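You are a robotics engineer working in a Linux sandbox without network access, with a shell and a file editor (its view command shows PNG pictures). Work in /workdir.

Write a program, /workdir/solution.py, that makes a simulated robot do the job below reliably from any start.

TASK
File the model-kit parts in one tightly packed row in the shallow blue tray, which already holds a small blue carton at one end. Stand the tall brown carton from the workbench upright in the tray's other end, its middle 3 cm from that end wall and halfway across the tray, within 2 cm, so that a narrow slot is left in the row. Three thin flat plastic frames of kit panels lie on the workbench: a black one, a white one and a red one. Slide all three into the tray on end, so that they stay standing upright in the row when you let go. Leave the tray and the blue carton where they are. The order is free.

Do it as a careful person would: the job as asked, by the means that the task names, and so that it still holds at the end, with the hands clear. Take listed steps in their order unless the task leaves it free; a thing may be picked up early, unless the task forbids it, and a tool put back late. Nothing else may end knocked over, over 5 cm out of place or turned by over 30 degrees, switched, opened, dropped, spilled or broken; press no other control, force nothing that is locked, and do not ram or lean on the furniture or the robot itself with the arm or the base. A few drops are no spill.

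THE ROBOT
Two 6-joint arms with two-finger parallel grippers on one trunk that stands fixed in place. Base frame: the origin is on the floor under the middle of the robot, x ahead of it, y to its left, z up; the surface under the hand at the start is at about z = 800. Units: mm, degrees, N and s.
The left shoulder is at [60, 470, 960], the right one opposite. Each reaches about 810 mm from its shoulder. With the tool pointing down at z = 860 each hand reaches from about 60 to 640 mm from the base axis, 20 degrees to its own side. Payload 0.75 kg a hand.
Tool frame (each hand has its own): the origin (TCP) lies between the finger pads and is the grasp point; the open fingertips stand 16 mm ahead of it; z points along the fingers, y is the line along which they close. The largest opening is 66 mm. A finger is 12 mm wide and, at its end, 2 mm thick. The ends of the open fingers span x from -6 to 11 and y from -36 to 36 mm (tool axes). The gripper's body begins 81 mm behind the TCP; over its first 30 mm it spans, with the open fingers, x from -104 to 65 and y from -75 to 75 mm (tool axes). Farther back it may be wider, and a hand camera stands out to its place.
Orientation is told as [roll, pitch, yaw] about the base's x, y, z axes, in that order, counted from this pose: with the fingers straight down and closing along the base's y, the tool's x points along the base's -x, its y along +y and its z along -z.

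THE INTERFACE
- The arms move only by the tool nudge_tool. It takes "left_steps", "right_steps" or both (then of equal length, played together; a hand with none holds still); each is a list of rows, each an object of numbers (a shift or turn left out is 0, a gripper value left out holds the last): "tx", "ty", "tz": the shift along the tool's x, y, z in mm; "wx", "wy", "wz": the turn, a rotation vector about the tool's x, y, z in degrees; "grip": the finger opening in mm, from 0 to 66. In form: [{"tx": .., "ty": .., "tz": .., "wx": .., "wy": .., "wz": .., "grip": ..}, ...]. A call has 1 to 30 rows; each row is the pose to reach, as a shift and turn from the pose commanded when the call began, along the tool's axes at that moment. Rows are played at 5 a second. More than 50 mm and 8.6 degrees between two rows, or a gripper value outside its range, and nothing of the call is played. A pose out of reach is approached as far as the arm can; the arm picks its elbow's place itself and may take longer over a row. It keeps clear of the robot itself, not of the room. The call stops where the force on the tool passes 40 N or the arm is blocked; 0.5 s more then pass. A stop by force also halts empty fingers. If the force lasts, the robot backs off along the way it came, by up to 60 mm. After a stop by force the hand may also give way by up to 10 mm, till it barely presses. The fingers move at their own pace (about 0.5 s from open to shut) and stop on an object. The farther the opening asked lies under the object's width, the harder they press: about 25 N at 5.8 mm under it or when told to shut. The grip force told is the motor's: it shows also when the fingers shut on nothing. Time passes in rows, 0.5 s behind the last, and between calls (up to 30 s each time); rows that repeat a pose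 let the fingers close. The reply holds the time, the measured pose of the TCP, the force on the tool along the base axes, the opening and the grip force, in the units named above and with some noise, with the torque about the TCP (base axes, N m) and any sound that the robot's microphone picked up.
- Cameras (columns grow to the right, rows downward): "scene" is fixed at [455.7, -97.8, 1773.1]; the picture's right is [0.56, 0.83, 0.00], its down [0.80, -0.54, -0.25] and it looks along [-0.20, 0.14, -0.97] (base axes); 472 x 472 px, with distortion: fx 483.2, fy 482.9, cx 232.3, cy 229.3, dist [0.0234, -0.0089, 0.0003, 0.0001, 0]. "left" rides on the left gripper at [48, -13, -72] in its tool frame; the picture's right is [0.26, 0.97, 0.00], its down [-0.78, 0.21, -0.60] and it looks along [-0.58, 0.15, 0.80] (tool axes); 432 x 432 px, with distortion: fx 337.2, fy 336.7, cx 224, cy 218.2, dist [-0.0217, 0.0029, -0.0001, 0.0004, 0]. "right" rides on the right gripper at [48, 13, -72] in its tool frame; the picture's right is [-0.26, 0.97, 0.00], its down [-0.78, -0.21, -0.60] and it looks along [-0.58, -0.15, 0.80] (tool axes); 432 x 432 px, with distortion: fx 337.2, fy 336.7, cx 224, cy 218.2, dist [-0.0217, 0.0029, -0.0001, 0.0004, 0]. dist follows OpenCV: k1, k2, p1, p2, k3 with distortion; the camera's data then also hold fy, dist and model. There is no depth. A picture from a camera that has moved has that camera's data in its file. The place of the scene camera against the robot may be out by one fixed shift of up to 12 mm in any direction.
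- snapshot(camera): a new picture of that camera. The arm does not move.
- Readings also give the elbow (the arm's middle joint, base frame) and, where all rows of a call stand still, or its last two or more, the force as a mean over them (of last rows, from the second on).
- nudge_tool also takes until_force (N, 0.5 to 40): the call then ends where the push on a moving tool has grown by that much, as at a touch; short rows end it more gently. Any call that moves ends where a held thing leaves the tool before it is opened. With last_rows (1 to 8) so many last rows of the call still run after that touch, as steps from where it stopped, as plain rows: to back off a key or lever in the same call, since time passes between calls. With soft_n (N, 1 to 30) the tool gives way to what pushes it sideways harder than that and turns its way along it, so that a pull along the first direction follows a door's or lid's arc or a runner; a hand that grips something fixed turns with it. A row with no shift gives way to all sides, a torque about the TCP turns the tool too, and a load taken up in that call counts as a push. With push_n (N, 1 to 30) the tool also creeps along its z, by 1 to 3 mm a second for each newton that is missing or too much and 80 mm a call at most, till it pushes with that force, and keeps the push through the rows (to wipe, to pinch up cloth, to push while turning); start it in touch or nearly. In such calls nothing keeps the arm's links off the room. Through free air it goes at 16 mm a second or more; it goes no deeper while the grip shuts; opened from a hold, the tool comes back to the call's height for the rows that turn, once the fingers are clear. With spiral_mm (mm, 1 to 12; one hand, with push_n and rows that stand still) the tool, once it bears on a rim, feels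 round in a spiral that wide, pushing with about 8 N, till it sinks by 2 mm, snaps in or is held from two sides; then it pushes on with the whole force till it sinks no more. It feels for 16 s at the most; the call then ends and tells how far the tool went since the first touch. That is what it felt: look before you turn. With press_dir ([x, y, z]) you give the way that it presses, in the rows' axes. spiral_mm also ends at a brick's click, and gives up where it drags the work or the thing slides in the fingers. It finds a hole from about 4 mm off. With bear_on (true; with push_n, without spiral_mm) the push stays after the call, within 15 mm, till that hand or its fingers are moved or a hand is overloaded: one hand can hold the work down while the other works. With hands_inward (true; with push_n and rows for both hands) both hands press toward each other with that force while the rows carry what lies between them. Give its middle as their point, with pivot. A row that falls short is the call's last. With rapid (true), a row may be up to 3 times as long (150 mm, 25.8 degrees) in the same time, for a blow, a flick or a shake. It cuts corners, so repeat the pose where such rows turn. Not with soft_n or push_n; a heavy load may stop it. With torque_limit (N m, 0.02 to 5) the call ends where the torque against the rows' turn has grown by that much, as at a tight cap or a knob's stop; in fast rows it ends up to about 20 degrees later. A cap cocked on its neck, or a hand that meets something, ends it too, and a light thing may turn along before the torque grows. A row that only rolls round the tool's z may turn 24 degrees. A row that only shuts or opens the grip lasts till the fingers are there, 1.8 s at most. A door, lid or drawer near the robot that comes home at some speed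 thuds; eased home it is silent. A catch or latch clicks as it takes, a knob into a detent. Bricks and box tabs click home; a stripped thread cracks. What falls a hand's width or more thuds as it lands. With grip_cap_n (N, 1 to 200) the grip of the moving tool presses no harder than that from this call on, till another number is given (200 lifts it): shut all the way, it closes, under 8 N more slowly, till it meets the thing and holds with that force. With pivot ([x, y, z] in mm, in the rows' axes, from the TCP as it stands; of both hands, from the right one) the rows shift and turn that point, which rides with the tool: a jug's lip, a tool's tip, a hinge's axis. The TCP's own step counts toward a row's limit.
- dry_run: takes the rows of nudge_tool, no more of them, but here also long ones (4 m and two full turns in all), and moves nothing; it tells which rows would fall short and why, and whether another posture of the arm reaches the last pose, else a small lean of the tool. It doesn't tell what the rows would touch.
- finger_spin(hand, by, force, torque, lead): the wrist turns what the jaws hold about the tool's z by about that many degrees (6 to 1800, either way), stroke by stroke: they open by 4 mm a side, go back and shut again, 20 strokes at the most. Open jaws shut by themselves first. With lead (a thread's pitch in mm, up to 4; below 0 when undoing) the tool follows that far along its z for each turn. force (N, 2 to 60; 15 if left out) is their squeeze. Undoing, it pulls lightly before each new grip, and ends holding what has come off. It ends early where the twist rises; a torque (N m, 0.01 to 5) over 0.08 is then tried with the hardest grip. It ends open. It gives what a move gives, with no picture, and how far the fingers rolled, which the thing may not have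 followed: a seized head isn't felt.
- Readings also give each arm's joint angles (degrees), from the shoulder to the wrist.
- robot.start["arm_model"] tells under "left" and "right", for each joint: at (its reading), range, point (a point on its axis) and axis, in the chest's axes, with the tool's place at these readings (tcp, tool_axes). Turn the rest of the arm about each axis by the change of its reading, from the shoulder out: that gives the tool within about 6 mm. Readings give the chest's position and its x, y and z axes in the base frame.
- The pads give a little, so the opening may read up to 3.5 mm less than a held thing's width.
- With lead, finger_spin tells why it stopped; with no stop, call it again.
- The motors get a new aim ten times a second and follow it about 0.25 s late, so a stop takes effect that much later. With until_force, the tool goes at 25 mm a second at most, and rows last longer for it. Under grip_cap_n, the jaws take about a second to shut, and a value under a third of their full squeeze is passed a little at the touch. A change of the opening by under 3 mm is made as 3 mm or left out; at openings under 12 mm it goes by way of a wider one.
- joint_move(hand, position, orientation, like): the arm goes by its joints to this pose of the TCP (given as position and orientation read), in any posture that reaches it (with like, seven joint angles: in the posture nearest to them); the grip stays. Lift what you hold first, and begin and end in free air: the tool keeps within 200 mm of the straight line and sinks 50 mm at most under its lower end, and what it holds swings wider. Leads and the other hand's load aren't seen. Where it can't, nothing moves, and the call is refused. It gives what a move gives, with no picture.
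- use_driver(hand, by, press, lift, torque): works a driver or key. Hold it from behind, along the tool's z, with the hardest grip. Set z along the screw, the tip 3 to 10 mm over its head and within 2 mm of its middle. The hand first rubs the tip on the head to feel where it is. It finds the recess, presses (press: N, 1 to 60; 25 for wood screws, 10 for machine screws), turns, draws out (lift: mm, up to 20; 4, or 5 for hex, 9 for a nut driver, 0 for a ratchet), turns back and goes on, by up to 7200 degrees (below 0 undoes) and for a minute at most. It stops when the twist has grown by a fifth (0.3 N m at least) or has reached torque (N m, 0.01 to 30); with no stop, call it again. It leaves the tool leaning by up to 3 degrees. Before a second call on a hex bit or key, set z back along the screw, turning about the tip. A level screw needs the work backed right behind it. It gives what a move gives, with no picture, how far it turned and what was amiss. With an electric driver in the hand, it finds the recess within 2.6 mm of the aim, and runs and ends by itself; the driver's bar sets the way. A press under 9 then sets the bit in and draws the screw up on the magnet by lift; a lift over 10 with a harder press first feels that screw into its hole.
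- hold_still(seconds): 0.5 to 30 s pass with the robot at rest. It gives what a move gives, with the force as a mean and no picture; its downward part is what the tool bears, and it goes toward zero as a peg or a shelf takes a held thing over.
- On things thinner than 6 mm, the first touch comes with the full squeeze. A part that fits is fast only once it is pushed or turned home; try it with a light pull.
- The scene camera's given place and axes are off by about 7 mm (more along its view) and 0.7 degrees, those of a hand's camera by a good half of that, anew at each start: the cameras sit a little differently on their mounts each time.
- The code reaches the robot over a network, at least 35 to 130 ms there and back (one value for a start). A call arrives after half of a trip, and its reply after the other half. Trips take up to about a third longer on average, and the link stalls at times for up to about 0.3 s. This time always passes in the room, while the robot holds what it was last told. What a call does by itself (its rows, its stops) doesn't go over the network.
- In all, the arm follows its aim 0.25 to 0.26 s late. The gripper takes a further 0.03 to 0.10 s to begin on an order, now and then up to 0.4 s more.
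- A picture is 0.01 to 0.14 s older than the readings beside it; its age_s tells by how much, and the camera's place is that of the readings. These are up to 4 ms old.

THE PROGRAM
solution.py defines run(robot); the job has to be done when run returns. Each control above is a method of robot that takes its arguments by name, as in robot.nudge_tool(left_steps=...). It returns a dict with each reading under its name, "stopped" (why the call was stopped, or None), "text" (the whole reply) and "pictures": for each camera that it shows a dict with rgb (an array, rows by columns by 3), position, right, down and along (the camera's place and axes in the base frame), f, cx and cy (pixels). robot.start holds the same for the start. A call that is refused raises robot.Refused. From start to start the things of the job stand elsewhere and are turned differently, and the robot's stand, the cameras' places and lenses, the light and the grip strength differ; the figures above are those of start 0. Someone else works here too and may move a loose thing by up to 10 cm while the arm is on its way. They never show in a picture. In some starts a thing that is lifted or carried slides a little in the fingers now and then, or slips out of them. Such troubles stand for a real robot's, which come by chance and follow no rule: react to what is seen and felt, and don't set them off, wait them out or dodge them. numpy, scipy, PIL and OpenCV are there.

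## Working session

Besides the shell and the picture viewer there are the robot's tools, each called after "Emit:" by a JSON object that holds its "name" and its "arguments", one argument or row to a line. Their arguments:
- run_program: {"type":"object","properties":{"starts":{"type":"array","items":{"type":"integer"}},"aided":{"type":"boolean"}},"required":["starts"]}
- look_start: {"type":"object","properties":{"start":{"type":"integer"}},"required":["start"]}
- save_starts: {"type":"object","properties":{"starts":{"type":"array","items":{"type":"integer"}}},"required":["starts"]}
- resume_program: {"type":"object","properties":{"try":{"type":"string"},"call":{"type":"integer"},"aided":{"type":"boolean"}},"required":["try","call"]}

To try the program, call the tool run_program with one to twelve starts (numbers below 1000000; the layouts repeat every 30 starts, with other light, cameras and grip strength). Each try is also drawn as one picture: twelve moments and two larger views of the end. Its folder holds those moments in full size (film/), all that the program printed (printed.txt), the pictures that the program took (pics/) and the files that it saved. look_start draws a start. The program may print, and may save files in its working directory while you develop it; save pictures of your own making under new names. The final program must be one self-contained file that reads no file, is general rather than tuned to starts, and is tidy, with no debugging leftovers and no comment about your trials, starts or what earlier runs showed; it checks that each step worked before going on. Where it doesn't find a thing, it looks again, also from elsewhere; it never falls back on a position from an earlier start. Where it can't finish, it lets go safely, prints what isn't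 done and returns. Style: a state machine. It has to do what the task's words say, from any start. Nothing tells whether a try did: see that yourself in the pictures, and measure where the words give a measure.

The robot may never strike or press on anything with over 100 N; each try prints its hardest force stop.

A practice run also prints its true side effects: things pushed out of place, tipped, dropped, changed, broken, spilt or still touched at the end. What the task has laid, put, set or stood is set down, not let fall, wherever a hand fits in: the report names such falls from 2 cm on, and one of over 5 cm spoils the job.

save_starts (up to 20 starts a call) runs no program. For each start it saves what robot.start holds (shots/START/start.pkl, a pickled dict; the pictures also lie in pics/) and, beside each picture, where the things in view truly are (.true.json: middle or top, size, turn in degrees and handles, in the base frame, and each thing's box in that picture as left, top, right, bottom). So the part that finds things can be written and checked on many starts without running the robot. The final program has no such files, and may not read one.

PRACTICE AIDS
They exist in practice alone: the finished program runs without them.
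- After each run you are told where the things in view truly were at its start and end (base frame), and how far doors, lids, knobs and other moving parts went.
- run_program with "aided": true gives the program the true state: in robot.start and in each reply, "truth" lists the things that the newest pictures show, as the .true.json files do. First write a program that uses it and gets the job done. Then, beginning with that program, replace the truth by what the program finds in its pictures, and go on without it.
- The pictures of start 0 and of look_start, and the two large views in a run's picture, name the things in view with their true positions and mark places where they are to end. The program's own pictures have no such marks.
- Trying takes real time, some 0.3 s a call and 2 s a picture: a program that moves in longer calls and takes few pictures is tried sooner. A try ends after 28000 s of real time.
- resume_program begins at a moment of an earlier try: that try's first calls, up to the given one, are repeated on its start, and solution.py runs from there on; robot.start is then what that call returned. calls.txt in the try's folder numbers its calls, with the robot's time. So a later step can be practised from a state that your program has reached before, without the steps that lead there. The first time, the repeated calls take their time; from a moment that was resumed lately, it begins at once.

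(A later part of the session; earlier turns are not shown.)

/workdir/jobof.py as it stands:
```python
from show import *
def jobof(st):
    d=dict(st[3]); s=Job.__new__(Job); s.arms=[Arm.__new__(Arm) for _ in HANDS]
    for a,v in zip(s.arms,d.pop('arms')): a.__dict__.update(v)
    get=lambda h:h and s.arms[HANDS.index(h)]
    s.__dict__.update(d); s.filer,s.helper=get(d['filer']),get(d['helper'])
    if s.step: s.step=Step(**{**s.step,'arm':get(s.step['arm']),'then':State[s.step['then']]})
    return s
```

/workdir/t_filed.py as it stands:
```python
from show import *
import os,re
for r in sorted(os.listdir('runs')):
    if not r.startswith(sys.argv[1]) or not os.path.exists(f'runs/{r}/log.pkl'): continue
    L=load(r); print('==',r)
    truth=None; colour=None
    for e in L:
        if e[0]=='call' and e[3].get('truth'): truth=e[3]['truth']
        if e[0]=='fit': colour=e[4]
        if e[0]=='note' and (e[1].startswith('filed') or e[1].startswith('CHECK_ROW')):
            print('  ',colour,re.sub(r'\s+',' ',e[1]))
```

Emit:
{"name": "run_program", "arguments": {
  "starts": [205,206,207,208,209,210,211,212,213,214,215,216],
  "aided": true
}}

```text
start 205: the program ran to its end; ended at 802 s after 529 calls; force stops 0; side effects: none; picture: runs/037_start205/film.png
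truly, at the start (base frame, mm): box of model ballast middle [455.0, 171.0, 845.0], turned 0.0 degrees; sprue of kit panels middle [309.0, -236.0, 801.0], turned -167.0 degrees; helping-hands stand middle [650.0, 86.0, 851.0], turned -91.0 degrees; sprue of kit panels middle [276.0, 278.0, 801.0], turned 2.0 degrees; sprue of kit panels middle [404.0, 293.0, 801.0], turned -61.0 degrees; box of model diodes middle [400.0, -30.0, 839.0], turned -90.0 degrees; parts tray middle [400.0, 0.0, 812.0], turned -90.0 degrees; small craft mat middle [554.0, -72.0, 803.0], turned -90.0 degrees; magnifier middle [569.0, 85.0, 856.0], turned to -0.2 degrees (shut -5.0, open 95.0); magnifier wing nut middle [625.0, 81.0, 886.0], turned to 0.0 degrees (shut -180.0, open 90.0); clip wing nut middle [647.0, 37.0, 895.0], turned to 0.0 degrees (shut -180.0, open 90.0); clip arm middle [664.0, 26.0, 921.0], turned to -0.0 degrees (shut -60.0, open 60.0); yellow strip lead middle [665.0, -101.0, 881.0]; blue strip lead middle [654.0, -38.0, 846.0]; wired light strip middle [676.0, 18.0, 947.0], turned -97.0 degrees; crocodile clip middle [674.0, 24.0, 927.0], turned to -0.1 degrees (shut 0.0, open 26.0)
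truly, at the end (base frame, mm): box of model ballast middle [402.0, 37.0, 849.0], turned 0.0 degrees; sprue of kit panels middle [402.0, 10.0, 849.0], turned 0.0 degrees; helping-hands stand middle [650.0, 86.0, 851.0], turned -91.0 degrees; sprue of kit panels middle [401.0, 7.0, 849.0], turned 180.0 degrees; sprue of kit panels middle [400.0, 4.0, 849.0], turned 0.0 degrees; model wall panel middle [410.0, -700.0, 801.0], turned -90.0 degrees; sponge middle [290.0, -780.0, 816.0]; model entrance steps middle [530.0, 510.0, 806.0], turned -86.0 degrees; wire spool middle [609.0, -679.0, 815.0], turned 60.0 degrees; model platform panel middle [410.0, -860.0, 801.0], turned -90.0 degrees; soldering iron middle [702.0, 535.0, 842.0], turned -90.0 degrees; art brush middle [500.0, -820.0, 805.0], turned -92.0 degrees; green circuit board middle [625.0, 452.0, 801.0], turned -98.0 degrees; notched model roof middle [570.0, 350.0, 810.0], turned -84.0 degrees
truly, parts that move: magnifier turns from -5 (shut) to 95 (open) degrees: -0.2 at the start, -0.2 to -0.2 on the way, -0.2 at the end; magnifier wing nut turns from -180 (shut) to 90 (open) degrees: 0 at the start, 0 to 0 on the way, 0 at the end; clip wing nut turns from -180 (shut) to 90 (open) degrees: 0 at the start, 0 to 0 on the way, 0 at the end; clip arm turns from -60 (shut) to 60 (open) degrees: -0 at the start, -0 to -0 on the way, -0 at the end; crocodile clip turns from 0 (shut) to 26 (open) degrees: -0.1 at the start, -0.1 to -0.1 on the way, -0.1 at the end; spare clamp pin turns from -50 (shut) to 50 (open) degrees: -0 at the start, -0 to -0 on the way, -0 at the end; spare-clamp wing nut turns from -180 (shut) to 90 (open) degrees: -0 at the start, -0 to -0 on the way, -0 at the end; stand cross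 bar turns from -60 (shut) to 60 (open) degrees: -0 at the start, -0 to -0 on the way, -0 at the end
APPROACH: the right camera does not show the white one where it was
OFFER_FRAME: stopped in row 5 (right hand): the held thing left the tool
OFFER_FRAME: stopped in row 1 (right hand): the held thing left the tool
OFFER_FRAME: stopped in row 7 (right hand): the held thing left the tool
The row is complete.

start 206: the program ran to its end; ended at 689 s after 450 calls; force stops 0; side effects: none; picture: runs/037_start206/film.png
truly, at the start (base frame, mm): box of model ballast middle [394.0, 188.0, 845.0], turned 0.0 degrees; parts tray top [400.0, -50.0, 804.0], turned -90.0 degrees; sprue of kit panels middle [263.0, -292.0, 801.0], turned -57.0 degrees; helping-hands stand middle [650.0, 36.0, 851.0], turned -92.0 degrees; sprue of kit panels middle [283.0, 174.0, 801.0], turned -34.0 degrees; sprue of kit panels middle [309.0, 271.0, 801.0], turned -77.0 degrees; box of model diodes middle [400.0, -80.0, 839.0], turned -90.0 degrees; parts tray middle [400.0, -50.0, 812.0], turned -90.0 degrees; magnifier middle [569.0, 34.0, 856.0], turned to -0.2 degrees (shut -5.0, open 95.0); small craft mat middle [554.0, -122.0, 803.0], turned -90.0 degrees; magnifier wing nut middle [625.0, 30.0, 886.0], turned to 0.0 degrees (shut -180.0, open 90.0); clip wing nut middle [647.0, -13.0, 895.0], turned to 0.0 degrees (shut -180.0, open 90.0); clip arm middle [664.0, -24.0, 921.0], turned to -0.0 degrees (shut -60.0, open 60.0); wired light strip middle [676.0, -32.0, 947.0], turned -97.0 degrees; crocodile clip middle [674.0, -27.0, 927.0], turned to -0.1 degrees (shut 0.0, open 26.0); stand cross bar middle [650.0, 47.0, 876.0], turned to -0.0 degrees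 (shut -60.0, open 60.0)
truly, at the end (base frame, mm): box of model ballast middle [402.0, -13.0, 849.0], turned 0.0 degrees; sprue of kit panels middle [404.0, -46.0, 849.0], turned 180.0 degrees; helping-hands stand middle [650.0, 36.0, 851.0], turned -92.0 degrees; sprue of kit panels middle [403.0, -40.0, 849.0], turned 179.0 degrees; sprue of kit panels middle [403.0, -43.0, 849.0], turned 180.0 degrees; model wall panel middle [410.0, -750.0, 801.0], turned -90.0 degrees; model entrance steps middle [530.0, 460.0, 806.0], turned -86.0 degrees; sponge middle [290.0, -830.0, 816.0]; wire spool middle [608.0, -729.0, 815.0], turned 60.0 degrees
truly, parts that move: magnifier turns from -5 (shut) to 95 (open) degrees: -0.2 at the start, -0.2 to -0.2 on the way, -0.2 at the end; magnifier wing nut turns from -180 (shut) to 90 (open) degrees: 0 at the start, 0 to 0 on the way, 0 at the end; clip wing nut turns from -180 (shut) to 90 (open) degrees: 0 at the start, 0 to 0 on the way, 0 at the end; clip arm turns from -60 (shut) to 60 (open) degrees: -0 at the start, -0 to -0 on the way, -0 at the end; crocodile clip turns from 0 (shut) to 26 (open) degrees: -0.1 at the start, -0.1 to -0.1 on the way, -0.1 at the end; stand cross bar turns from -60 (shut) to 60 (open) degrees: -0 at the start, -0 to -0 on the way, -0 at the end; pliers handle turns from 0 (shut) to 50 (open) degrees: 34 at the start, 34 to 34 on the way, 34 at the end; spare-clamp wing nut turns from -180 (shut) to 90 (open) degrees: -0 at the start, -0 to -0 on the way, -0 at the end
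SLIDE_FRAME: the black frame sits badly in the fingers
The row is complete.

start 207: the program ran to its end; ended at 908 s after 601 calls; force stops 0; side effects: none; picture: runs/037_start207/film.png
truly, at the start (base frame, mm): box of model ballast middle [441.0, 140.0, 845.0], turned 0.0 degrees; parts tray top [450.0, 0.0, 804.0], turned -90.0 degrees; sprue of kit panels middle [373.0, -191.0, 801.0], turned -97.0 degrees; helping-hands stand middle [700.0, 86.0, 851.0], turned -92.0 degrees; sprue of kit panels middle [345.0, 251.0, 801.0], turned -162.0 degrees; sprue of kit panels middle [364.0, 351.0, 801.0], turned -170.0 degrees; box of model diodes middle [450.0, -30.0, 839.0], turned -90.0 degrees; parts tray middle [450.0, 0.0, 812.0], turned -90.0 degrees; small craft mat middle [604.0, -72.0, 803.0], turned -90.0 degrees; model entrance steps middle [580.0, 510.0, 806.0], turned -86.0 degrees; notched model roof middle [620.0, 350.0, 810.0], turned -84.0 degrees; magnifier middle [619.0, 84.0, 856.0], turned to -0.2 degrees (shut -5.0, open 95.0); green circuit board middle [675.0, 452.0, 801.0], turned -98.0 degrees; magnifier wing nut middle [676.0, 80.0, 886.0], turned to 0.0 degrees (shut -180.0, open 90.0); clip wing nut middle [697.0, 37.0, 895.0], turned to 0.0 degrees (shut -180.0, open 90.0); clip arm middle [714.0, 26.0, 921.0], turned to -0.0 degrees (shut -60.0, open 60.0)
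truly, at the end (base frame, mm): box of model ballast middle [452.0, 37.0, 849.0], turned 0.0 degrees; sprue of kit panels middle [453.0, 11.0, 849.0], turned 180.0 degrees; helping-hands stand middle [700.0, 86.0, 851.0], turned -92.0 degrees; sprue of kit panels middle [453.0, 8.0, 849.0], turned 180.0 degrees; sprue of kit panels middle [452.0, 2.0, 849.0], turned 0.0 degrees; model wall panel middle [460.0, -700.0, 801.0], turned -90.0 degrees; sponge middle [340.0, -780.0, 816.0]; model entrance steps middle [580.0, 510.0, 806.0], turned -86.0 degrees; model platform panel middle [460.0, -860.0, 801.0], turned -90.0 degrees
truly, parts that move: magnifier turns from -5 (shut) to 95 (open) degrees: -0.2 at the start, -0.2 to -0.2 on the way, -0.2 at the end; magnifier wing nut turns from -180 (shut) to 90 (open) degrees: 0 at the start, 0 to 0 on the way, 0 at the end; clip wing nut turns from -180 (shut) to 90 (open) degrees: 0 at the start, 0 to 0 on the way, 0 at the end; clip arm turns from -60 (shut) to 60 (open) degrees: -0 at the start, -0 to -0 on the way, -0 at the end; spare-clamp wing nut turns from -180 (shut) to 90 (open) degrees: -0 at the start, -0 to -0 on the way, -0 at the end; stand cross bar turns from -60 (shut) to 60 (open) degrees: -0 at the start, -0 to -0 on the way, -0 at the end; bar wing nut turns from -180 (shut) to 90 (open) degrees: -0 at the start, -0 to -0 on the way, -0 at the end; pliers handle turns from 0 (shut) to 50 (open) degrees: 34 at the start, 34 to 34 on the way, 34 at the end
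APPROACH: the left camera does not show the brown one where it was
GRASP: the red frame sits badly in the fingers
RECOVER: stopped in row 1 (right hand): the held thing left the tool
OFFER_FRAME: stopped in row 18 (right hand): the held thing left the tool
GRASP: stopped in row 5 (right hand): the held thing left the tool
SLIDE_FRAME: the red frame sits badly in the fingers
The row is complete.

start 208: the program ran to its end; ended at 728 s after 452 calls; force stops 0; side effects: none; picture: runs/037_start208/film.png
truly, at the start (base frame, mm): box of model ballast middle [447.0, 163.0, 845.0], turned 0.0 degrees; parts tray top [400.0, -50.0, 804.0], turned -90.0 degrees; sprue of kit panels middle [302.0, -341.0, 801.0], turned 87.0 degrees; helping-hands stand middle [650.0, 36.0, 851.0], turned -91.0 degrees; sprue of kit panels middle [296.0, 215.0, 801.0], turned -158.0 degrees; sprue of kit panels middle [263.0, 357.0, 801.0], turned -87.0 degrees; box of model diodes middle [400.0, -80.0, 839.0], turned -90.0 degrees; parts tray middle [400.0, -50.0, 812.0], turned -90.0 degrees; magnifier middle [569.0, 35.0, 856.0], turned to -0.2 degrees (shut -5.0, open 95.0); small craft mat middle [554.0, -122.0, 803.0], turned -90.0 degrees; magnifier wing nut middle [625.0, 31.0, 886.0], turned to 0.0 degrees (shut -180.0, open 90.0); clip wing nut middle [647.0, -13.0, 895.0], turned to 0.0 degrees (shut -180.0, open 90.0); clip arm middle [664.0, -24.0, 921.0], turned to -0.0 degrees (shut -60.0, open 60.0); wired light strip middle [676.0, -32.0, 947.0], turned -97.0 degrees; crocodile clip middle [674.0, -26.0, 927.0], turned to -0.1 degrees (shut 0.0, open 26.0); stand cross bar middle [650.0, 47.0, 876.0], turned to -0.0 degrees (shut -60.0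, open 60.0)
truly, at the end (base frame, mm): box of model ballast middle [404.0, -12.0, 849.0], turned 0.0 degrees; sprue of kit panels middle [404.0, -39.0, 849.0], turned 180.0 degrees; helping-hands stand middle [650.0, 36.0, 851.0], turned -91.0 degrees; sprue of kit panels middle [406.0, -42.0, 849.0], turned 180.0 degrees; sprue of kit panels middle [406.0, -47.0, 849.0], turned 179.0 degrees; model wall panel middle [410.0, -750.0, 801.0], turned -90.0 degrees; wire spool middle [530.0, 717.0, 815.0], turned 10.0 degrees; model entrance steps middle [530.0, 460.0, 806.0], turned -86.0 degrees; sponge middle [290.0, -830.0, 816.0]; cotton rag middle [353.0, 828.0, 801.0], its own corners [[246.0, 925.0, 801.0], [254.0, 727.0, 801.0], [453.0, 735.0, 801.0], [445.0, 932.0, 801.0]], 100% lying open; wire spool middle [542.0, 780.0, 815.0], turned -90.0 degrees; wire spool middle [609.0, -729.0, 815.0], turned 60.0 degrees; soldering iron middle [702.0, 485.0, 842.0], turned -90.0 degrees
truly, parts that move: magnifier turns from -5 (shut) to 95 (open) degrees: -0.2 at the start, -0.2 to -0.2 on the way, -0.2 at the end; magnifier wing nut turns from -180 (shut) to 90 (open) degrees: 0 at the start, 0 to 0 on the way, 0 at the end; clip wing nut turns from -180 (shut) to 90 (open) degrees: 0 at the start, 0 to 0 on the way, 0 at the end; clip arm turns from -60 (shut) to 60 (open) degrees: -0 at the start, -0 to -0 on the way, -0 at the end; crocodile clip turns from 0 (shut) to 26 (open) degrees: -0.1 at the start, -0.1 to -0.1 on the way, -0.1 at the end; stand cross bar turns from -60 (shut) to 60 (open) degrees: -0 at the start, -0 to -0 on the way, -0 at the end; pliers handle turns from 0 (shut) to 50 (open) degrees: 34 at the start, 34 to 34 on the way, 34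 at the end; spare-clamp wing nut turns from -180 (shut) to 90 (open) degrees: -0 at the start, -0 to -0 on the way, -0 at the end
OFFER_FRAME: stopped in row 13 (right hand): the held thing left the tool
GRASP: stopped in row 5 (right hand): the held thing left the tool
The row is complete.

start 209: the program ran to its end; ended at 621 s after 412 calls; force stops 0; side effects: none; picture: runs/037_start209/film.png
truly, at the start (base frame, mm): box of model ballast middle [363.0, 215.0, 845.0], turned 0.0 degrees; parts tray top [400.0, -50.0, 804.0], turned -90.0 degrees; sprue of kit panels middle [270.0, -93.0, 801.0], turned -27.0 degrees; helping-hands stand middle [650.0, 36.0, 851.0], turned -91.0 degrees; sprue of kit panels middle [254.0, 80.0, 801.0], turned -110.0 degrees; sprue of kit panels middle [291.0, 296.0, 801.0], turned 102.0 degrees; box of model diodes middle [400.0, -80.0, 839.0], turned -90.0 degrees; parts tray middle [400.0, -50.0, 812.0], turned -90.0 degrees; magnifier middle [569.0, 35.0, 856.0], turned to -0.2 degrees (shut -5.0, open 95.0); notched model roof middle [570.0, 300.0, 810.0], turned -84.0 degrees; small craft mat middle [554.0, -122.0, 803.0], turned -90.0 degrees; magnifier wing nut middle [625.0, 31.0, 886.0], turned to 0.0 degrees (shut -180.0, open 90.0); clip wing nut middle [647.0, -13.0, 895.0], turned to 0.0 degrees (shut -180.0, open 90.0); clip arm middle [664.0, -24.0, 921.0], turned to -0.0 degrees (shut -60.0, open 60.0); model entrance steps middle [530.0, 460.0, 806.0], turned -86.0 degrees; wired light strip middle [676.0, -32.0, 947.0], turned -97.0 degrees
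truly, at the end (base frame, mm): box of model ballast middle [402.0, -12.0, 849.0], turned 0.0 degrees; sprue of kit panels middle [404.0, -38.0, 849.0], turned 180.0 degrees; helping-hands stand middle [650.0, 36.0, 851.0], turned -91.0 degrees; sprue of kit panels middle [404.0, -41.0, 849.0], turned -1.0 degrees; sprue of kit panels middle [404.0, -45.0, 849.0], turned -1.0 degrees; model wall panel middle [410.0, -750.0, 801.0], turned -90.0 degrees; model entrance steps middle [530.0, 460.0, 806.0], turned -86.0 degrees; sponge middle [290.0, -830.0, 816.0]; wire spool middle [609.0, -729.0, 815.0], turned 60.0 degrees; soldering iron middle [702.0, 485.0, 842.0], turned -90.0 degrees
truly, parts that move: magnifier turns from -5 (shut) to 95 (open) degrees: -0.2 at the start, -0.2 to -0.2 on the way, -0.2 at the end; magnifier wing nut turns from -180 (shut) to 90 (open) degrees: 0 at the start, 0 to 0 on the way, 0 at the end; clip wing nut turns from -180 (shut) to 90 (open) degrees: 0 at the start, 0 to 0 on the way, 0 at the end; clip arm turns from -60 (shut) to 60 (open) degrees: -0 at the start, -0 to -0 on the way, -0 at the end; crocodile clip turns from 0 (shut) to 26 (open) degrees: -0.1 at the start, -0.1 to -0.1 on the way, -0.1 at the end; stand cross bar turns from -60 (shut) to 60 (open) degrees: -0 at the start, -0 to -0 on the way, -0 at the end; pliers handle turns from 0 (shut) to 50 (open) degrees: 34 at the start, 34 to 34 on the way, 34 at the end; bar wing nut turns from -180 (shut) to 90 (open) degrees: -0 at the start, -0 to -0 on the way, -0 at the end
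The row is complete.

start 210: the program ran to its end; ended at 755 s after 490 calls; force stops 0; side effects: none; picture: runs/037_start210/film.png
truly, at the start (base frame, mm): box of model ballast middle [413.0, 262.0, 845.0], turned 0.0 degrees; parts tray top [400.0, 0.0, 804.0], turned -90.0 degrees; sprue of kit panels middle [405.0, -192.0, 801.0], turned 55.0 degrees; helping-hands stand middle [650.0, 86.0, 851.0], turned -91.0 degrees; sprue of kit panels middle [274.0, 143.0, 801.0], turned -66.0 degrees; sprue of kit panels middle [328.0, 344.0, 801.0], turned -77.0 degrees; box of model diodes middle [400.0, -30.0, 839.0], turned -90.0 degrees; parts tray middle [400.0, 0.0, 812.0], turned -90.0 degrees; small craft mat middle [554.0, -72.0, 803.0], turned -90.0 degrees; magnifier middle [569.0, 85.0, 856.0], turned to -0.2 degrees (shut -5.0, open 95.0); magnifier wing nut middle [625.0, 81.0, 886.0], turned to 0.0 degrees (shut -180.0, open 90.0); clip wing nut middle [647.0, 37.0, 895.0], turned to 0.0 degrees (shut -180.0, open 90.0); clip arm middle [664.0, 26.0, 921.0], turned to -0.0 degrees (shut -60.0, open 60.0); wired light strip middle [676.0, 18.0, 947.0], turned -97.0 degrees; crocodile clip middle [674.0, 24.0, 927.0], turned to -0.1 degrees (shut 0.0, open 26.0); blue strip lead middle [654.0, -38.0, 846.0]
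truly, at the end (base frame, mm): box of model ballast middle [401.0, 37.0, 849.0], turned 0.0 degrees; sprue of kit panels middle [401.0, 11.0, 849.0], turned -179.0 degrees; helping-hands stand middle [650.0, 86.0, 851.0], turned -91.0 degrees; sprue of kit panels middle [402.0, 7.0, 849.0], turned -180.0 degrees; sprue of kit panels middle [403.0, 3.0, 849.0], turned 180.0 degrees; model wall panel middle [410.0, -700.0, 801.0], turned -90.0 degrees; sponge middle [290.0, -780.0, 816.0]; model entrance steps middle [530.0, 510.0, 806.0], turned -86.0 degrees; wire spool middle [609.0, -679.0, 815.0], turned 60.0 degrees; model platform panel middle [410.0, -860.0, 801.0], turned -90.0 degrees; art brush middle [500.0, -820.0, 805.0], turned -92.0 degrees; notched model roof middle [570.0, 350.0, 810.0], turned -84.0 degrees; art brush middle [530.0, -820.0, 805.0], turned -87.0 degrees
truly, parts that move: magnifier turns from -5 (shut) to 95 (open) degrees: -0.2 at the start, -0.2 to -0.2 on the way, -0.2 at the end; magnifier wing nut turns from -180 (shut) to 90 (open) degrees: 0 at the start, 0 to 0 on the way, 0 at the end; clip wing nut turns from -180 (shut) to 90 (open) degrees: 0 at the start, 0 to 0 on the way, 0 at the end; clip arm turns from -60 (shut) to 60 (open) degrees: -0 at the start, -0 to -0 on the way, -0 at the end; crocodile clip turns from 0 (shut) to 26 (open) degrees: -0.1 at the start, -0.1 to -0.1 on the way, -0.1 at the end; pliers handle turns from 0 (shut) to 50 (open) degrees: 34 at the start, 34 to 34 on the way, 34 at the end; spare clamp pin turns from -50 (shut) to 50 (open) degrees: -0 at the start, -0 to -0 on the way, -0 at the end; spare-clamp wing nut turns from -180 (shut) to 90 (open) degrees: -0 at the start, -0 to -0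 on the way, -0 at the end
APPROACH: the left camera does not show the brown one where it was
GRASP: stopped in row 5 (right hand): the held thing left the tool
CHECK_ROW: the red frame does not stand in the slot
APPROACH: the right camera does not show the red one where it was
CHECK_ROW: the red frame does not stand in the slot
APPROACH: the right camera does not show the red one where it was
CHECK_ROW: the red frame does not stand in the slot
APPROACH: the right camera does not show the red one where it was
The row is complete.

start 211: the program ran to its end; ended at 709 s after 467 calls; force stops 0; side effects: none; picture: runs/037_start211/film.png
truly, at the start (base frame, mm): box of model ballast middle [528.0, 209.0, 845.0], turned 0.0 degrees; sprue of kit panels middle [320.0, -224.0, 801.0], turned 13.0 degrees; helping-hands stand middle [700.0, 86.0, 851.0], turned -92.0 degrees; sprue of kit panels middle [359.0, 147.0, 801.0], turned 8.0 degrees; sprue of kit panels middle [354.0, 378.0, 801.0], turned 172.0 degrees; box of model diodes middle [450.0, -30.0, 839.0], turned -90.0 degrees; parts tray middle [450.0, 0.0, 812.0], turned -90.0 degrees; small craft mat middle [604.0, -72.0, 803.0], turned -90.0 degrees; magnifier middle [619.0, 84.0, 856.0], turned to -0.2 degrees (shut -5.0, open 95.0); clip wing nut middle [697.0, 37.0, 895.0], turned to 0.0 degrees (shut -180.0, open 90.0); magnifier wing nut middle [676.0, 80.0, 886.0], turned to 0.0 degrees (shut -180.0, open 90.0); yellow strip lead middle [715.0, -101.0, 881.0]; clip arm middle [714.0, 26.0, 921.0], turned to -0.0 degrees (shut -60.0, open 60.0); wired light strip middle [726.0, 18.0, 947.0], turned -97.0 degrees; blue strip lead middle [704.0, -39.0, 846.0]; crocodile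 clip middle [724.0, 23.0, 927.0], turned to -0.1 degrees (shut 0.0, open 26.0)
truly, at the end (base frame, mm): box of model ballast middle [453.0, 37.0, 849.0], turned 0.0 degrees; sprue of kit panels middle [453.0, 11.0, 849.0], turned 180.0 degrees; helping-hands stand middle [700.0, 86.0, 851.0], turned -92.0 degrees; sprue of kit panels middle [453.0, 8.0, 849.0], turned 0.0 degrees; sprue of kit panels middle [455.0, 4.0, 849.0], turned -1.0 degrees; model wall panel middle [460.0, -700.0, 801.0], turned -90.0 degrees; sponge middle [340.0, -780.0, 816.0]; model entrance steps middle [580.0, 510.0, 806.0], turned -86.0 degrees; model platform panel middle [460.0, -860.0, 801.0], turned -90.0 degrees
truly, parts that move: magnifier turns from -5 (shut) to 95 (open) degrees: -0.2 at the start, -0.2 to -0.2 on the way, -0.2 at the end; clip wing nut turns from -180 (shut) to 90 (open) degrees: 0 at the start, 0 to 0 on the way, 0 at the end; magnifier wing nut turns from -180 (shut) to 90 (open) degrees: 0 at the start, 0 to 0 on the way, 0 at the end; clip arm turns from -60 (shut) to 60 (open) degrees: -0 at the start, -0 to -0 on the way, -0 at the end; crocodile clip turns from 0 (shut) to 26 (open) degrees: -0.1 at the start, -0.1 to -0.1 on the way, -0.1 at the end; spare clamp pin turns from -50 (shut) to 50 (open) degrees: -0 at the start, -0 to -0 on the way, -0 at the end; spare-clamp wing nut turns from -180 (shut) to 90 (open) degrees: -0 at the start, -0 to -0 on the way, -0 at the end; stand cross bar turns from -60 (shut) to 60 (open) degrees: -0 at the start, -0 to -0 on the way, -0 at the end
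APPROACH: the left camera does not show the brown one where it was
GRASP: stopped in row 5 (right hand): the held thing left the tool
OFFER_FRAME: stopped in row 9 (right hand): the held thing left the tool
The row is complete.

start 212: the program ran to its end; ended at 595 s after 377 calls; force stops 0; side effects: none; picture: runs/037_start212/film.png
truly, at the start (base frame, mm): box of model ballast middle [410.0, 165.0, 845.0], turned 0.0 degrees; sprue of kit panels middle [264.0, -339.0, 801.0], turned 3.0 degrees; helping-hands stand middle [650.0, 36.0, 851.0], turned -91.0 degrees; sprue of kit panels middle [269.0, 29.0, 801.0], turned -40.0 degrees; sprue of kit panels middle [325.0, 339.0, 801.0], turned -39.0 degrees; box of model diodes middle [400.0, -80.0, 839.0], turned -90.0 degrees; parts tray middle [400.0, -50.0, 812.0], turned -90.0 degrees; small craft mat middle [554.0, -122.0, 803.0], turned -90.0 degrees; yellow strip lead middle [665.0, -151.0, 881.0]; magnifier middle [569.0, 35.0, 856.0], turned to -0.2 degrees (shut -5.0, open 95.0); pliers handle middle [644.0, -214.0, 828.0], turned to 34.0 degrees (shut 0.0, open 50.0); blue strip lead middle [654.0, -88.0, 846.0]; clip wing nut middle [647.0, -13.0, 895.0], turned to 0.0 degrees (shut -180.0, open 90.0); clip arm middle [664.0, -24.0, 921.0], turned to -0.0 degrees (shut -60.0, open 60.0); wired light strip middle [676.0, -32.0, 947.0], turned -97.0 degrees; magnifier wing nut middle [625.0, 31.0, 886.0], turned to 0.0 degrees (shut -180.0, open 90.0)
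truly, at the end (base frame, mm): box of model ballast middle [402.0, -12.0, 849.0], turned 0.0 degrees; sprue of kit panels middle [402.0, -39.0, 849.0], turned 0.0 degrees; helping-hands stand middle [650.0, 36.0, 851.0], turned -91.0 degrees; sprue of kit panels middle [403.0, -42.0, 849.0], turned 180.0 degrees; sprue of kit panels middle [404.0, -45.0, 849.0], turned 180.0 degrees; model wall panel middle [410.0, -750.0, 801.0], turned -90.0 degrees; model entrance steps middle [530.0, 460.0, 806.0], turned -86.0 degrees; wire spool middle [530.0, 717.0, 815.0], turned 10.0 degrees; sponge middle [290.0, -830.0, 816.0]; cotton rag middle [353.0, 828.0, 801.0], its own corners [[246.0, 925.0, 801.0], [254.0, 727.0, 801.0], [453.0, 735.0, 801.0], [445.0, 932.0, 801.0]], 100% lying open; wire spool middle [609.0, -729.0, 815.0], turned 60.0 degrees; soldering iron middle [702.0, 485.0, 842.0], turned -90.0 degrees
truly, parts that move: magnifier turns from -5 (shut) to 95 (open) degrees: -0.2 at the start, -0.2 to -0.2 on the way, -0.2 at the end; pliers handle turns from 0 (shut) to 50 (open) degrees: 34 at the start, 34 to 34 on the way, 34 at the end; clip wing nut turns from -180 (shut) to 90 (open) degrees: 0 at the start, 0 to 0 on the way, 0 at the end; clip arm turns from -60 (shut) to 60 (open) degrees: -0 at the start, -0 to -0 on the way, -0 at the end; magnifier wing nut turns from -180 (shut) to 90 (open) degrees: 0 at the start, 0 to 0 on the way, 0 at the end; spare clamp pin turns from -50 (shut) to 50 (open) degrees: -0 at the start, -0 to -0 on the way, -0 at the end; spare-clamp wing nut turns from -180 (shut) to 90 (open) degrees: -0 at the start, -0 to -0 on the way, -0 at the end; stand cross bar turns from -60 (shut) to 60 (open) degrees: -0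 at the start, -0 to -0 on the way, -0 at the end
APPROACH: the left camera does not show the brown one where it was
The row is complete.

start 213: the program ran to its end; ended at 577 s after 385 calls; force stops 0; side effects: none; picture: runs/037_start213/film.png
truly, at the start (base frame, mm): box of model ballast middle [404.0, 156.0, 845.0], turned 0.0 degrees; sprue of kit panels middle [284.0, -350.0, 801.0], turned -144.0 degrees; helping-hands stand middle [650.0, 36.0, 851.0], turned -91.0 degrees; sprue of kit panels middle [252.0, 132.0, 801.0], turned 69.0 degrees; sprue of kit panels middle [367.0, 264.0, 801.0], turned 59.0 degrees; box of model diodes middle [400.0, -80.0, 839.0], turned -90.0 degrees; parts tray middle [400.0, -50.0, 812.0], turned -90.0 degrees; small craft mat middle [554.0, -122.0, 803.0], turned -90.0 degrees; magnifier middle [569.0, 35.0, 856.0], turned to -0.2 degrees (shut -5.0, open 95.0); magnifier wing nut middle [625.0, 31.0, 886.0], turned to 0.0 degrees (shut -180.0, open 90.0); clip wing nut middle [647.0, -13.0, 895.0], turned to 0.0 degrees (shut -180.0, open 90.0); clip arm middle [664.0, -24.0, 921.0], turned to -0.0 degrees (shut -60.0, open 60.0); yellow strip lead middle [665.0, -151.0, 881.0]; blue strip lead middle [654.0, -88.0, 846.0]; wired light strip middle [676.0, -32.0, 947.0], turned -97.0 degrees; crocodile clip middle [674.0, -26.0, 927.0], turned to -0.1 degrees (shut 0.0, open 26.0)
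truly, at the end (base frame, mm): box of model ballast middle [402.0, -12.0, 849.0], turned 0.0 degrees; sprue of kit panels middle [403.0, -39.0, 849.0], turned 0.0 degrees; helping-hands stand middle [650.0, 36.0, 851.0], turned -91.0 degrees; sprue of kit panels middle [403.0, -42.0, 849.0], turned 180.0 degrees; sprue of kit panels middle [402.0, -45.0, 849.0], turned 0.0 degrees; model wall panel middle [410.0, -750.0, 801.0], turned -90.0 degrees; model entrance steps middle [530.0, 460.0, 806.0], turned -86.0 degrees; sponge middle [290.0, -830.0, 816.0]; wire spool middle [609.0, -729.0, 815.0], turned 60.0 degrees; soldering iron middle [702.0, 485.0, 842.0], turned -90.0 degrees
truly, parts that move: magnifier turns from -5 (shut) to 95 (open) degrees: -0.2 at the start, -0.2 to -0.2 on the way, -0.2 at the end; magnifier wing nut turns from -180 (shut) to 90 (open) degrees: 0 at the start, 0 to 0 on the way, 0 at the end; clip wing nut turns from -180 (shut) to 90 (open) degrees: 0 at the start, 0 to 0 on the way, 0 at the end; clip arm turns from -60 (shut) to 60 (open) degrees: -0 at the start, -0 to -0 on the way, -0 at the end; crocodile clip turns from 0 (shut) to 26 (open) degrees: -0.1 at the start, -0.1 to -0.1 on the way, -0.1 at the end; spare clamp pin turns from -50 (shut) to 50 (open) degrees: -0 at the start, -0 to -0 on the way, -0 at the end; spare-clamp wing nut turns from -180 (shut) to 90 (open) degrees: -0 at the start, -0 to -0 on the way, -0 at the end; stand cross bar turns from -60 (shut) to 60 (open) degrees: -0 at the start, -0 to -0 on the way, -0 at the end
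The row is complete.

start 214: the program ran to its end; ended at 644 s after 397 calls; force stops 0; side effects: none; picture: runs/037_start214/film.png
truly, at the start (base frame, mm): box of model ballast middle [420.0, 276.0, 845.0], turned 0.0 degrees; parts tray top [400.0, 0.0, 804.0], turned -90.0 degrees; sprue of kit panels middle [296.0, -27.0, 801.0], turned -173.0 degrees; helping-hands stand middle [650.0, 86.0, 851.0], turned -92.0 degrees; sprue of kit panels middle [282.0, 238.0, 801.0], turned 158.0 degrees; sprue of kit panels middle [294.0, 361.0, 801.0], turned 135.0 degrees; box of model diodes middle [400.0, -30.0, 839.0], turned -90.0 degrees; parts tray middle [400.0, 0.0, 812.0], turned -90.0 degrees; magnifier middle [569.0, 84.0, 856.0], turned to -0.2 degrees (shut -5.0, open 95.0); small craft mat middle [554.0, -72.0, 803.0], turned -90.0 degrees; magnifier wing nut middle [626.0, 80.0, 886.0], turned to 0.0 degrees (shut -180.0, open 90.0); clip wing nut middle [647.0, 37.0, 895.0], turned to 0.0 degrees (shut -180.0, open 90.0); notched model roof middle [570.0, 350.0, 810.0], turned -84.0 degrees; clip arm middle [664.0, 26.0, 921.0], turned to -0.0 degrees (shut -60.0, open 60.0); wired light strip middle [676.0, 18.0, 947.0], turned -97.0 degrees; crocodile clip middle [674.0, 23.0, 927.0], turned to -0.1 degrees (shut 0.0, open 26.0)
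truly, at the end (base frame, mm): box of model ballast middle [404.0, 36.0, 849.0], turned -1.0 degrees; sprue of kit panels middle [403.0, 8.0, 849.0], turned -1.0 degrees; helping-hands stand middle [650.0, 86.0, 851.0], turned -92.0 degrees; sprue of kit panels middle [404.0, 5.0, 849.0], turned -1.0 degrees; sprue of kit panels middle [404.0, 1.0, 849.0], turned -1.0 degrees; model wall panel middle [410.0, -700.0, 801.0], turned -90.0 degrees; sponge middle [290.0, -780.0, 816.0]; model entrance steps middle [530.0, 510.0, 806.0], turned -86.0 degrees; wire spool middle [609.0, -679.0, 815.0], turned 60.0 degrees; model platform panel middle [410.0, -860.0, 801.0], turned -90.0 degrees; art brush middle [500.0, -820.0, 805.0], turned -92.0 degrees; green circuit board middle [625.0, 452.0, 801.0], turned -98.0 degrees; notched model roof middle [570.0, 350.0, 810.0], turned -84.0 degrees
truly, parts that move: magnifier turns from -5 (shut) to 95 (open) degrees: -0.2 at the start, -0.2 to -0.2 on the way, -0.2 at the end; magnifier wing nut turns from -180 (shut) to 90 (open) degrees: 0 at the start, 0 to 0 on the way, 0 at the end; clip wing nut turns from -180 (shut) to 90 (open) degrees: 0 at the start, 0 to 0 on the way, 0 at the end; clip arm turns from -60 (shut) to 60 (open) degrees: -0 at the start, -0 to -0 on the way, -0 at the end; crocodile clip turns from 0 (shut) to 26 (open) degrees: -0.1 at the start, -0.1 to -0.1 on the way, -0.1 at the end; stand cross bar turns from -60 (shut) to 60 (open) degrees: -0 at the start, -0 to -0 on the way, -0 at the end; pliers handle turns from 0 (shut) to 50 (open) degrees: 34 at the start, 34 to 34 on the way, 34 at the end; spare-clamp wing nut turns from -180 (shut) to 90 (open) degrees: -0 at the start, -0 to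 -0 on the way, -0 at the end
APPROACH: the left camera does not show the black one where it was
CHECK_ROW: the red frame does not stand in the slot
APPROACH: the right camera does not show the red one where it was
The row is complete.

start 215: the program ran to its end; ended at 583 s after 391 calls; force stops 0; side effects: none; picture: runs/037_start215/film.png
truly, at the start (base frame, mm): box of model ballast middle [392.0, 229.0, 845.0], turned 0.0 degrees; parts tray top [400.0, -50.0, 804.0], turned -90.0 degrees; sprue of kit panels middle [315.0, -312.0, 801.0], turned -114.0 degrees; helping-hands stand middle [650.0, 36.0, 851.0], turned -92.0 degrees; sprue of kit panels middle [372.0, 112.0, 801.0], turned -145.0 degrees; sprue of kit panels middle [268.0, 193.0, 801.0], turned 113.0 degrees; box of model diodes middle [400.0, -80.0, 839.0], turned -90.0 degrees; parts tray middle [400.0, -50.0, 812.0], turned -90.0 degrees; small craft mat middle [554.0, -122.0, 803.0], turned -90.0 degrees; magnifier middle [569.0, 34.0, 856.0], turned to -0.2 degrees (shut -5.0, open 95.0); spare clamp pin middle [629.0, 119.0, 851.0], turned to -0.0 degrees (shut -50.0, open 50.0); magnifier wing nut middle [625.0, 30.0, 886.0], turned to 0.0 degrees (shut -180.0, open 90.0); yellow strip lead middle [664.0, -151.0, 881.0]; spare-clamp wing nut middle [639.0, 119.0, 863.0], turned to -0.0 degrees (shut -180.0, open 90.0); clip wing nut middle [647.0, -13.0, 895.0], turned to 0.0 degrees (shut -180.0, open 90.0); clip arm middle [664.0, -24.0, 921.0], turned to -0.0 degrees (shut -60.0, open 60.0)
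truly, at the end (base frame, mm): box of model ballast middle [404.0, -12.0, 849.0], turned 0.0 degrees; sprue of kit panels middle [404.0, -38.0, 849.0], turned -180.0 degrees; helping-hands stand middle [650.0, 36.0, 851.0], turned -92.0 degrees; sprue of kit panels middle [402.0, -41.0, 849.0], turned -180.0 degrees; sprue of kit panels middle [402.0, -46.0, 849.0], turned 0.0 degrees; model wall panel middle [410.0, -750.0, 801.0], turned -90.0 degrees; model entrance steps middle [530.0, 460.0, 806.0], turned -86.0 degrees; sponge middle [290.0, -830.0, 816.0]; wire spool middle [608.0, -729.0, 815.0], turned 60.0 degrees
truly, parts that move: magnifier turns from -5 (shut) to 95 (open) degrees: -0.2 at the start, -0.2 to -0.2 on the way, -0.2 at the end; spare clamp pin turns from -50 (shut) to 50 (open) degrees: -0 at the start, -0 to -0 on the way, -0 at the end; magnifier wing nut turns from -180 (shut) to 90 (open) degrees: 0 at the start, 0 to 0 on the way, 0 at the end; spare-clamp wing nut turns from -180 (shut) to 90 (open) degrees: -0 at the start, -0 to -0 on the way, -0 at the end; clip wing nut turns from -180 (shut) to 90 (open) degrees: 0 at the start, 0 to 0 on the way, 0 at the end; clip arm turns from -60 (shut) to 60 (open) degrees: -0 at the start, -0 to -0 on the way, -0 at the end; pliers handle turns from 0 (shut) to 50 (open) degrees: 34 at the start, 34 to 34 on the way, 34 at the end; stand cross bar turns from -60 (shut) to 60 (open) degrees: -0 at the start, -0 to -0 on the way, -0 at the end
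CHECK_ROW: the red frame does not stand in the slot
APPROACH: the right camera does not show the red one where it was
The row is complete.

start 216: the program ran to its end; ended at 632 s after 399 calls; force stops 0; side effects: none; picture: runs/037_start216/film.png
truly, at the start (base frame, mm): box of model ballast middle [448.0, 107.0, 845.0], turned 0.0 degrees; parts tray top [400.0, -50.0, 804.0], turned -90.0 degrees; sprue of kit panels middle [237.0, -154.0, 801.0], turned -167.0 degrees; helping-hands stand middle [650.0, 36.0, 851.0], turned -92.0 degrees; sprue of kit panels middle [264.0, 125.0, 801.0], turned 128.0 degrees; sprue of kit panels middle [277.0, 272.0, 801.0], turned 81.0 degrees; box of model diodes middle [400.0, -80.0, 839.0], turned -90.0 degrees; parts tray middle [400.0, -50.0, 812.0], turned -90.0 degrees; small craft mat middle [554.0, -122.0, 803.0], turned -90.0 degrees; magnifier middle [569.0, 34.0, 856.0], turned to -0.2 degrees (shut -5.0, open 95.0); notched model roof middle [570.0, 300.0, 810.0], turned -84.0 degrees; spare clamp pin middle [629.0, 119.0, 851.0], turned to -0.0 degrees (shut -50.0, open 50.0); magnifier wing nut middle [625.0, 30.0, 886.0], turned to 0.0 degrees (shut -180.0, open 90.0); spare-clamp wing nut middle [639.0, 119.0, 863.0], turned to -0.0 degrees (shut -180.0, open 90.0); clip wing nut middle [647.0, -13.0, 895.0], turned to 0.0 degrees (shut -180.0, open 90.0); clip arm middle [664.0, -24.0, 921.0], turned to -0.0 degrees (shut -60.0, open 60.0)
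truly, at the end (base frame, mm): box of model ballast middle [402.0, -14.0, 849.0], turned 0.0 degrees; sprue of kit panels middle [403.0, -50.0, 849.0], turned 0.0 degrees; helping-hands stand middle [650.0, 36.0, 851.0], turned -92.0 degrees; sprue of kit panels middle [402.0, -41.0, 849.0], turned 0.0 degrees; sprue of kit panels middle [402.0, -44.0, 849.0], turned 0.0 degrees; model wall panel middle [410.0, -750.0, 801.0], turned -90.0 degrees; model entrance steps middle [530.0, 460.0, 806.0], turned -86.0 degrees; sponge middle [290.0, -830.0, 816.0]; wire spool middle [608.0, -729.0, 815.0], turned 60.0 degrees
truly, parts that move: magnifier turns from -5 (shut) to 95 (open) degrees: -0.2 at the start, -0.2 to -0.2 on the way, -0.2 at the end; spare clamp pin turns from -50 (shut) to 50 (open) degrees: -0 at the start, -0 to -0 on the way, -0 at the end; magnifier wing nut turns from -180 (shut) to 90 (open) degrees: 0 at the start, 0 to 0 on the way, 0 at the end; spare-clamp wing nut turns from -180 (shut) to 90 (open) degrees: -0 at the start, -0 to -0 on the way, -0 at the end; clip wing nut turns from -180 (shut) to 90 (open) degrees: 0 at the start, 0 to 0 on the way, 0 at the end; clip arm turns from -60 (shut) to 60 (open) degrees: -0 at the start, -0 to -0 on the way, -0 at the end; crocodile clip turns from 0 (shut) to 26 (open) degrees: -0.1 at the start, -0.1 to -0.1 on the way, -0.1 at the end; stand cross bar turns from -60 (shut) to 60 (open) degrees: -0 at the start, -0 to -0 on the way, -0 at the end
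APPROACH: the left camera does not show the white one where it was
The row is complete.
```

```bash
cd /workdir && python3 t_filed.py 037; cat t_slips.py; cat t_stray.py
```

```text
== 037_start205
   black filed [ 0.6 9.4 2.7 -0.7 0.1 -0. ] 0.81 0.99
   white filed [-0.8 6.5 4.4 -0.2 0.2 0.1] 0.96 0.55
   red filed [-1.4 2.1 4.5 -0.7 0.1 0.1] 0.68 0.97
== 037_start206
   white filed [ 0.6 9.3 3.2 -0.2 0.3 -0. ] 0.85 0.47
   red filed [ 1.1 7.5 5. 0.4 0. -0.1] 0.76 0.92
   black filed [ 2.3 3.9 3.7 -0.2 0.1 0.1] 0.60 0.95
== 037_start207
   black filed [-0.1 9.4 4. -0.4 -0. 0. ] 0.77 0.95
   white filed [ 0.7 5.2 3.5 -0.5 0.2 0.1] 0.81 0.44
   red filed [-0. 1.7 3.7 0.2 -0.2 0.1] 0.62 0.87
== 037_start208
   black filed [ 2.5 9.8 4. -0.3 0.1 0.1] 0.74 0.87
   white filed [ 3.9 5.8 3.8 -0.7 0. -0. ] 0.92 0.44
   red filed [ 4.6 2.9 4.4 0.3 -0.2 -0.1] 0.78 0.97
== 037_start209
   black filed [ 1.9 10.7 4.3 -0.2 0.2 -0. ] 0.83 0.98
   white filed [ 2.2 7.3 5.7 0.5 0.1 -0.2] 0.90 0.41
   red filed [ 1.7 2.9 3.5 -0.3 0.1 -0.2] 0.62 1.00
== 037_start210
   black filed [-1.2 9.2 4.7 -0.7 0. 0.2] 0.83 0.98
   white filed [-0.4 1.5 5.7 1.3 0.2 0. ] 0.80 0.53
   red filed [ 1.2 2.5 11.1 0.2 -0. -0.1] 0.62 0.68
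   red CHECK_ROW: the red frame does not stand in the slot
   red filed [ 1.2 2.5 10.8 0.1 0. 0.1] 0.64 0.66
   red CHECK_ROW: the red frame does not stand in the slot
   red filed [ 1.4 2.6 11.1 0.3 -0.2 0.1] 0.64 0.66
   red CHECK_ROW: the red frame does not stand in the slot
   red filed [ 1.3 3.2 4.2 0. 0. -0.1] 0.59 0.97
== 037_start211
   black filed [ 1.2 10.2 4.2 -0.5 -0. 0. ] 0.83 0.98
   white filed [ 1.5 7.6 6. 0.6 -0.1 0.1] 0.88 0.41
   red filed [ 2.7 3.7 4.3 -0.4 0.1 0.1] 0.69 0.97
== 037_start212
   black filed [ 1.7 10.7 4.4 -0.3 0.1 -0. ] 0.82 0.89
   white filed [ 1.8 5.9 4.3 -0.5 0.1 -0. ] 0.88 0.48
   red filed [ 2.6 3.9 5.3 -0.1 0.1 0. ] 0.77 0.97
== 037_start213
   black filed [ 1.8 10.5 4.2 -0.4 0.2 0. ] 0.84 0.96
   white filed [ 0.9 5.3 4.1 -0.6 -0. 0.2] 0.88 0.45
   red filed [ 0.6 5.5 4.7 0.4 0. -0.1] 0.72 0.99
== 037_start214
   black filed [ 1.3 2.1 6.5 0.6 -0.1 -0.1] 0.74 0.90
   white filed [ 1.5 6.7 4.9 0.1 0.1 -0.2] 0.91 0.56
   red filed [ 1.6 2.4 10.7 -0. -0. -0.1] 0.58 0.64
   red CHECK_ROW: the red frame does not stand in the slot
   red filed [ 1.8 2.1 4.6 -0.5 -0.2 -0.1] 0.60 0.97
== 037_start215
   black filed [ 1.2 2.1 6.7 0.8 -0. 0.1] 0.77 0.86
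   white filed [ 0.1 5.5 4. -0.6 0.1 0.2] 0.94 0.48
   red filed [-0. 1.6 9.6 0.2 0. 0.1] 0.57 0.97
   red CHECK_ROW: the red frame does not stand in the slot
   red filed [ 0.1 3.7 4.4 -0.5 -0.1 0.2] 0.60 1.00
== 037_start216
   white filed [ 0.1 9.3 3.3 0. 0.2 -0.1] 0.81 0.45
   red filed [ 0.6 8.1 4. 0.4 -0. -0.1] 0.77 0.90
   black filed [ 1.1 2.4 3.4 -0.8 0. 0.1] 0.63 0.98
from show import *
import os
n=0; ev=[]
for r in sorted(glob.glob('runs/01[5-9]_*')+glob.glob('runs/02[0-2]_*')+glob.glob('runs/03[3-9]_*')+glob.glob('runs/0[4-9]*_*')):
    if not os.path.exists(r+'/log.pkl'): continue
    L=load(os.path.basename(r)); n+=1; st=None; tg=None; held=None; name=None
    for e in L:
        if e[0]=='note' and e[1].startswith('STATE'): st=e[1].split()[1]
        if e[0]=='note' and e[1].startswith('step '): name=e[1].split()[1]
        if e[0]=='call' and e[1] in('nudge_tool','hold_still'):
            k=[x for x in e[2] if 'steps' in x]
            if k and 'grip' in e[2][k[0]][0]:
                h=k[0][:-6]
                if e[2][k[0]][0]['grip']==0:
                    if not held: tg=e[3]['time']
                    held=h
                else: held=None
            elif held and (e[3][held+'_finger_gap']<46 or 'left the tool' in (e[3]['stopped'] or '')):
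                ev.append((round(e[3]['time']-tg),st,name,os.path.basename(r),[round(x) for x in e[3][held+'_position']])); held=None
print(n,'runs'); print(*sorted(ev),sep='\n')
from jobof import *
import os,time
for r in sorted(glob.glob('runs/035_*')):
    L=load(os.path.basename(r)); P=pics(L); st=[e for e in L if e[0]=='state' and e[1]=='OFFER_FRAME'][-1]
    j=jobof(st); a=j.filer; j.hold=None; name=j.step.name
    p,_,n,tr=P[-3]
    a.read([e for e in L if e[0]=='call' and e[4]==n-1][0][3]); a.correct()
    v=View(p,a.tool@a.mount); v.mask_fingers(a.tool,a.gap)
    f=j.sight(a,v,'tray',8,1.5,edges=0.4); t=time.time()
    g=j.find_over_tray(v,name)
    print(r,name,round(f.edges,2),round(g.edges,2),round(g.colour,2),np.round(six(inv(j.where['tray'])@g.T@FOOT),1),round(time.time()-t))
```

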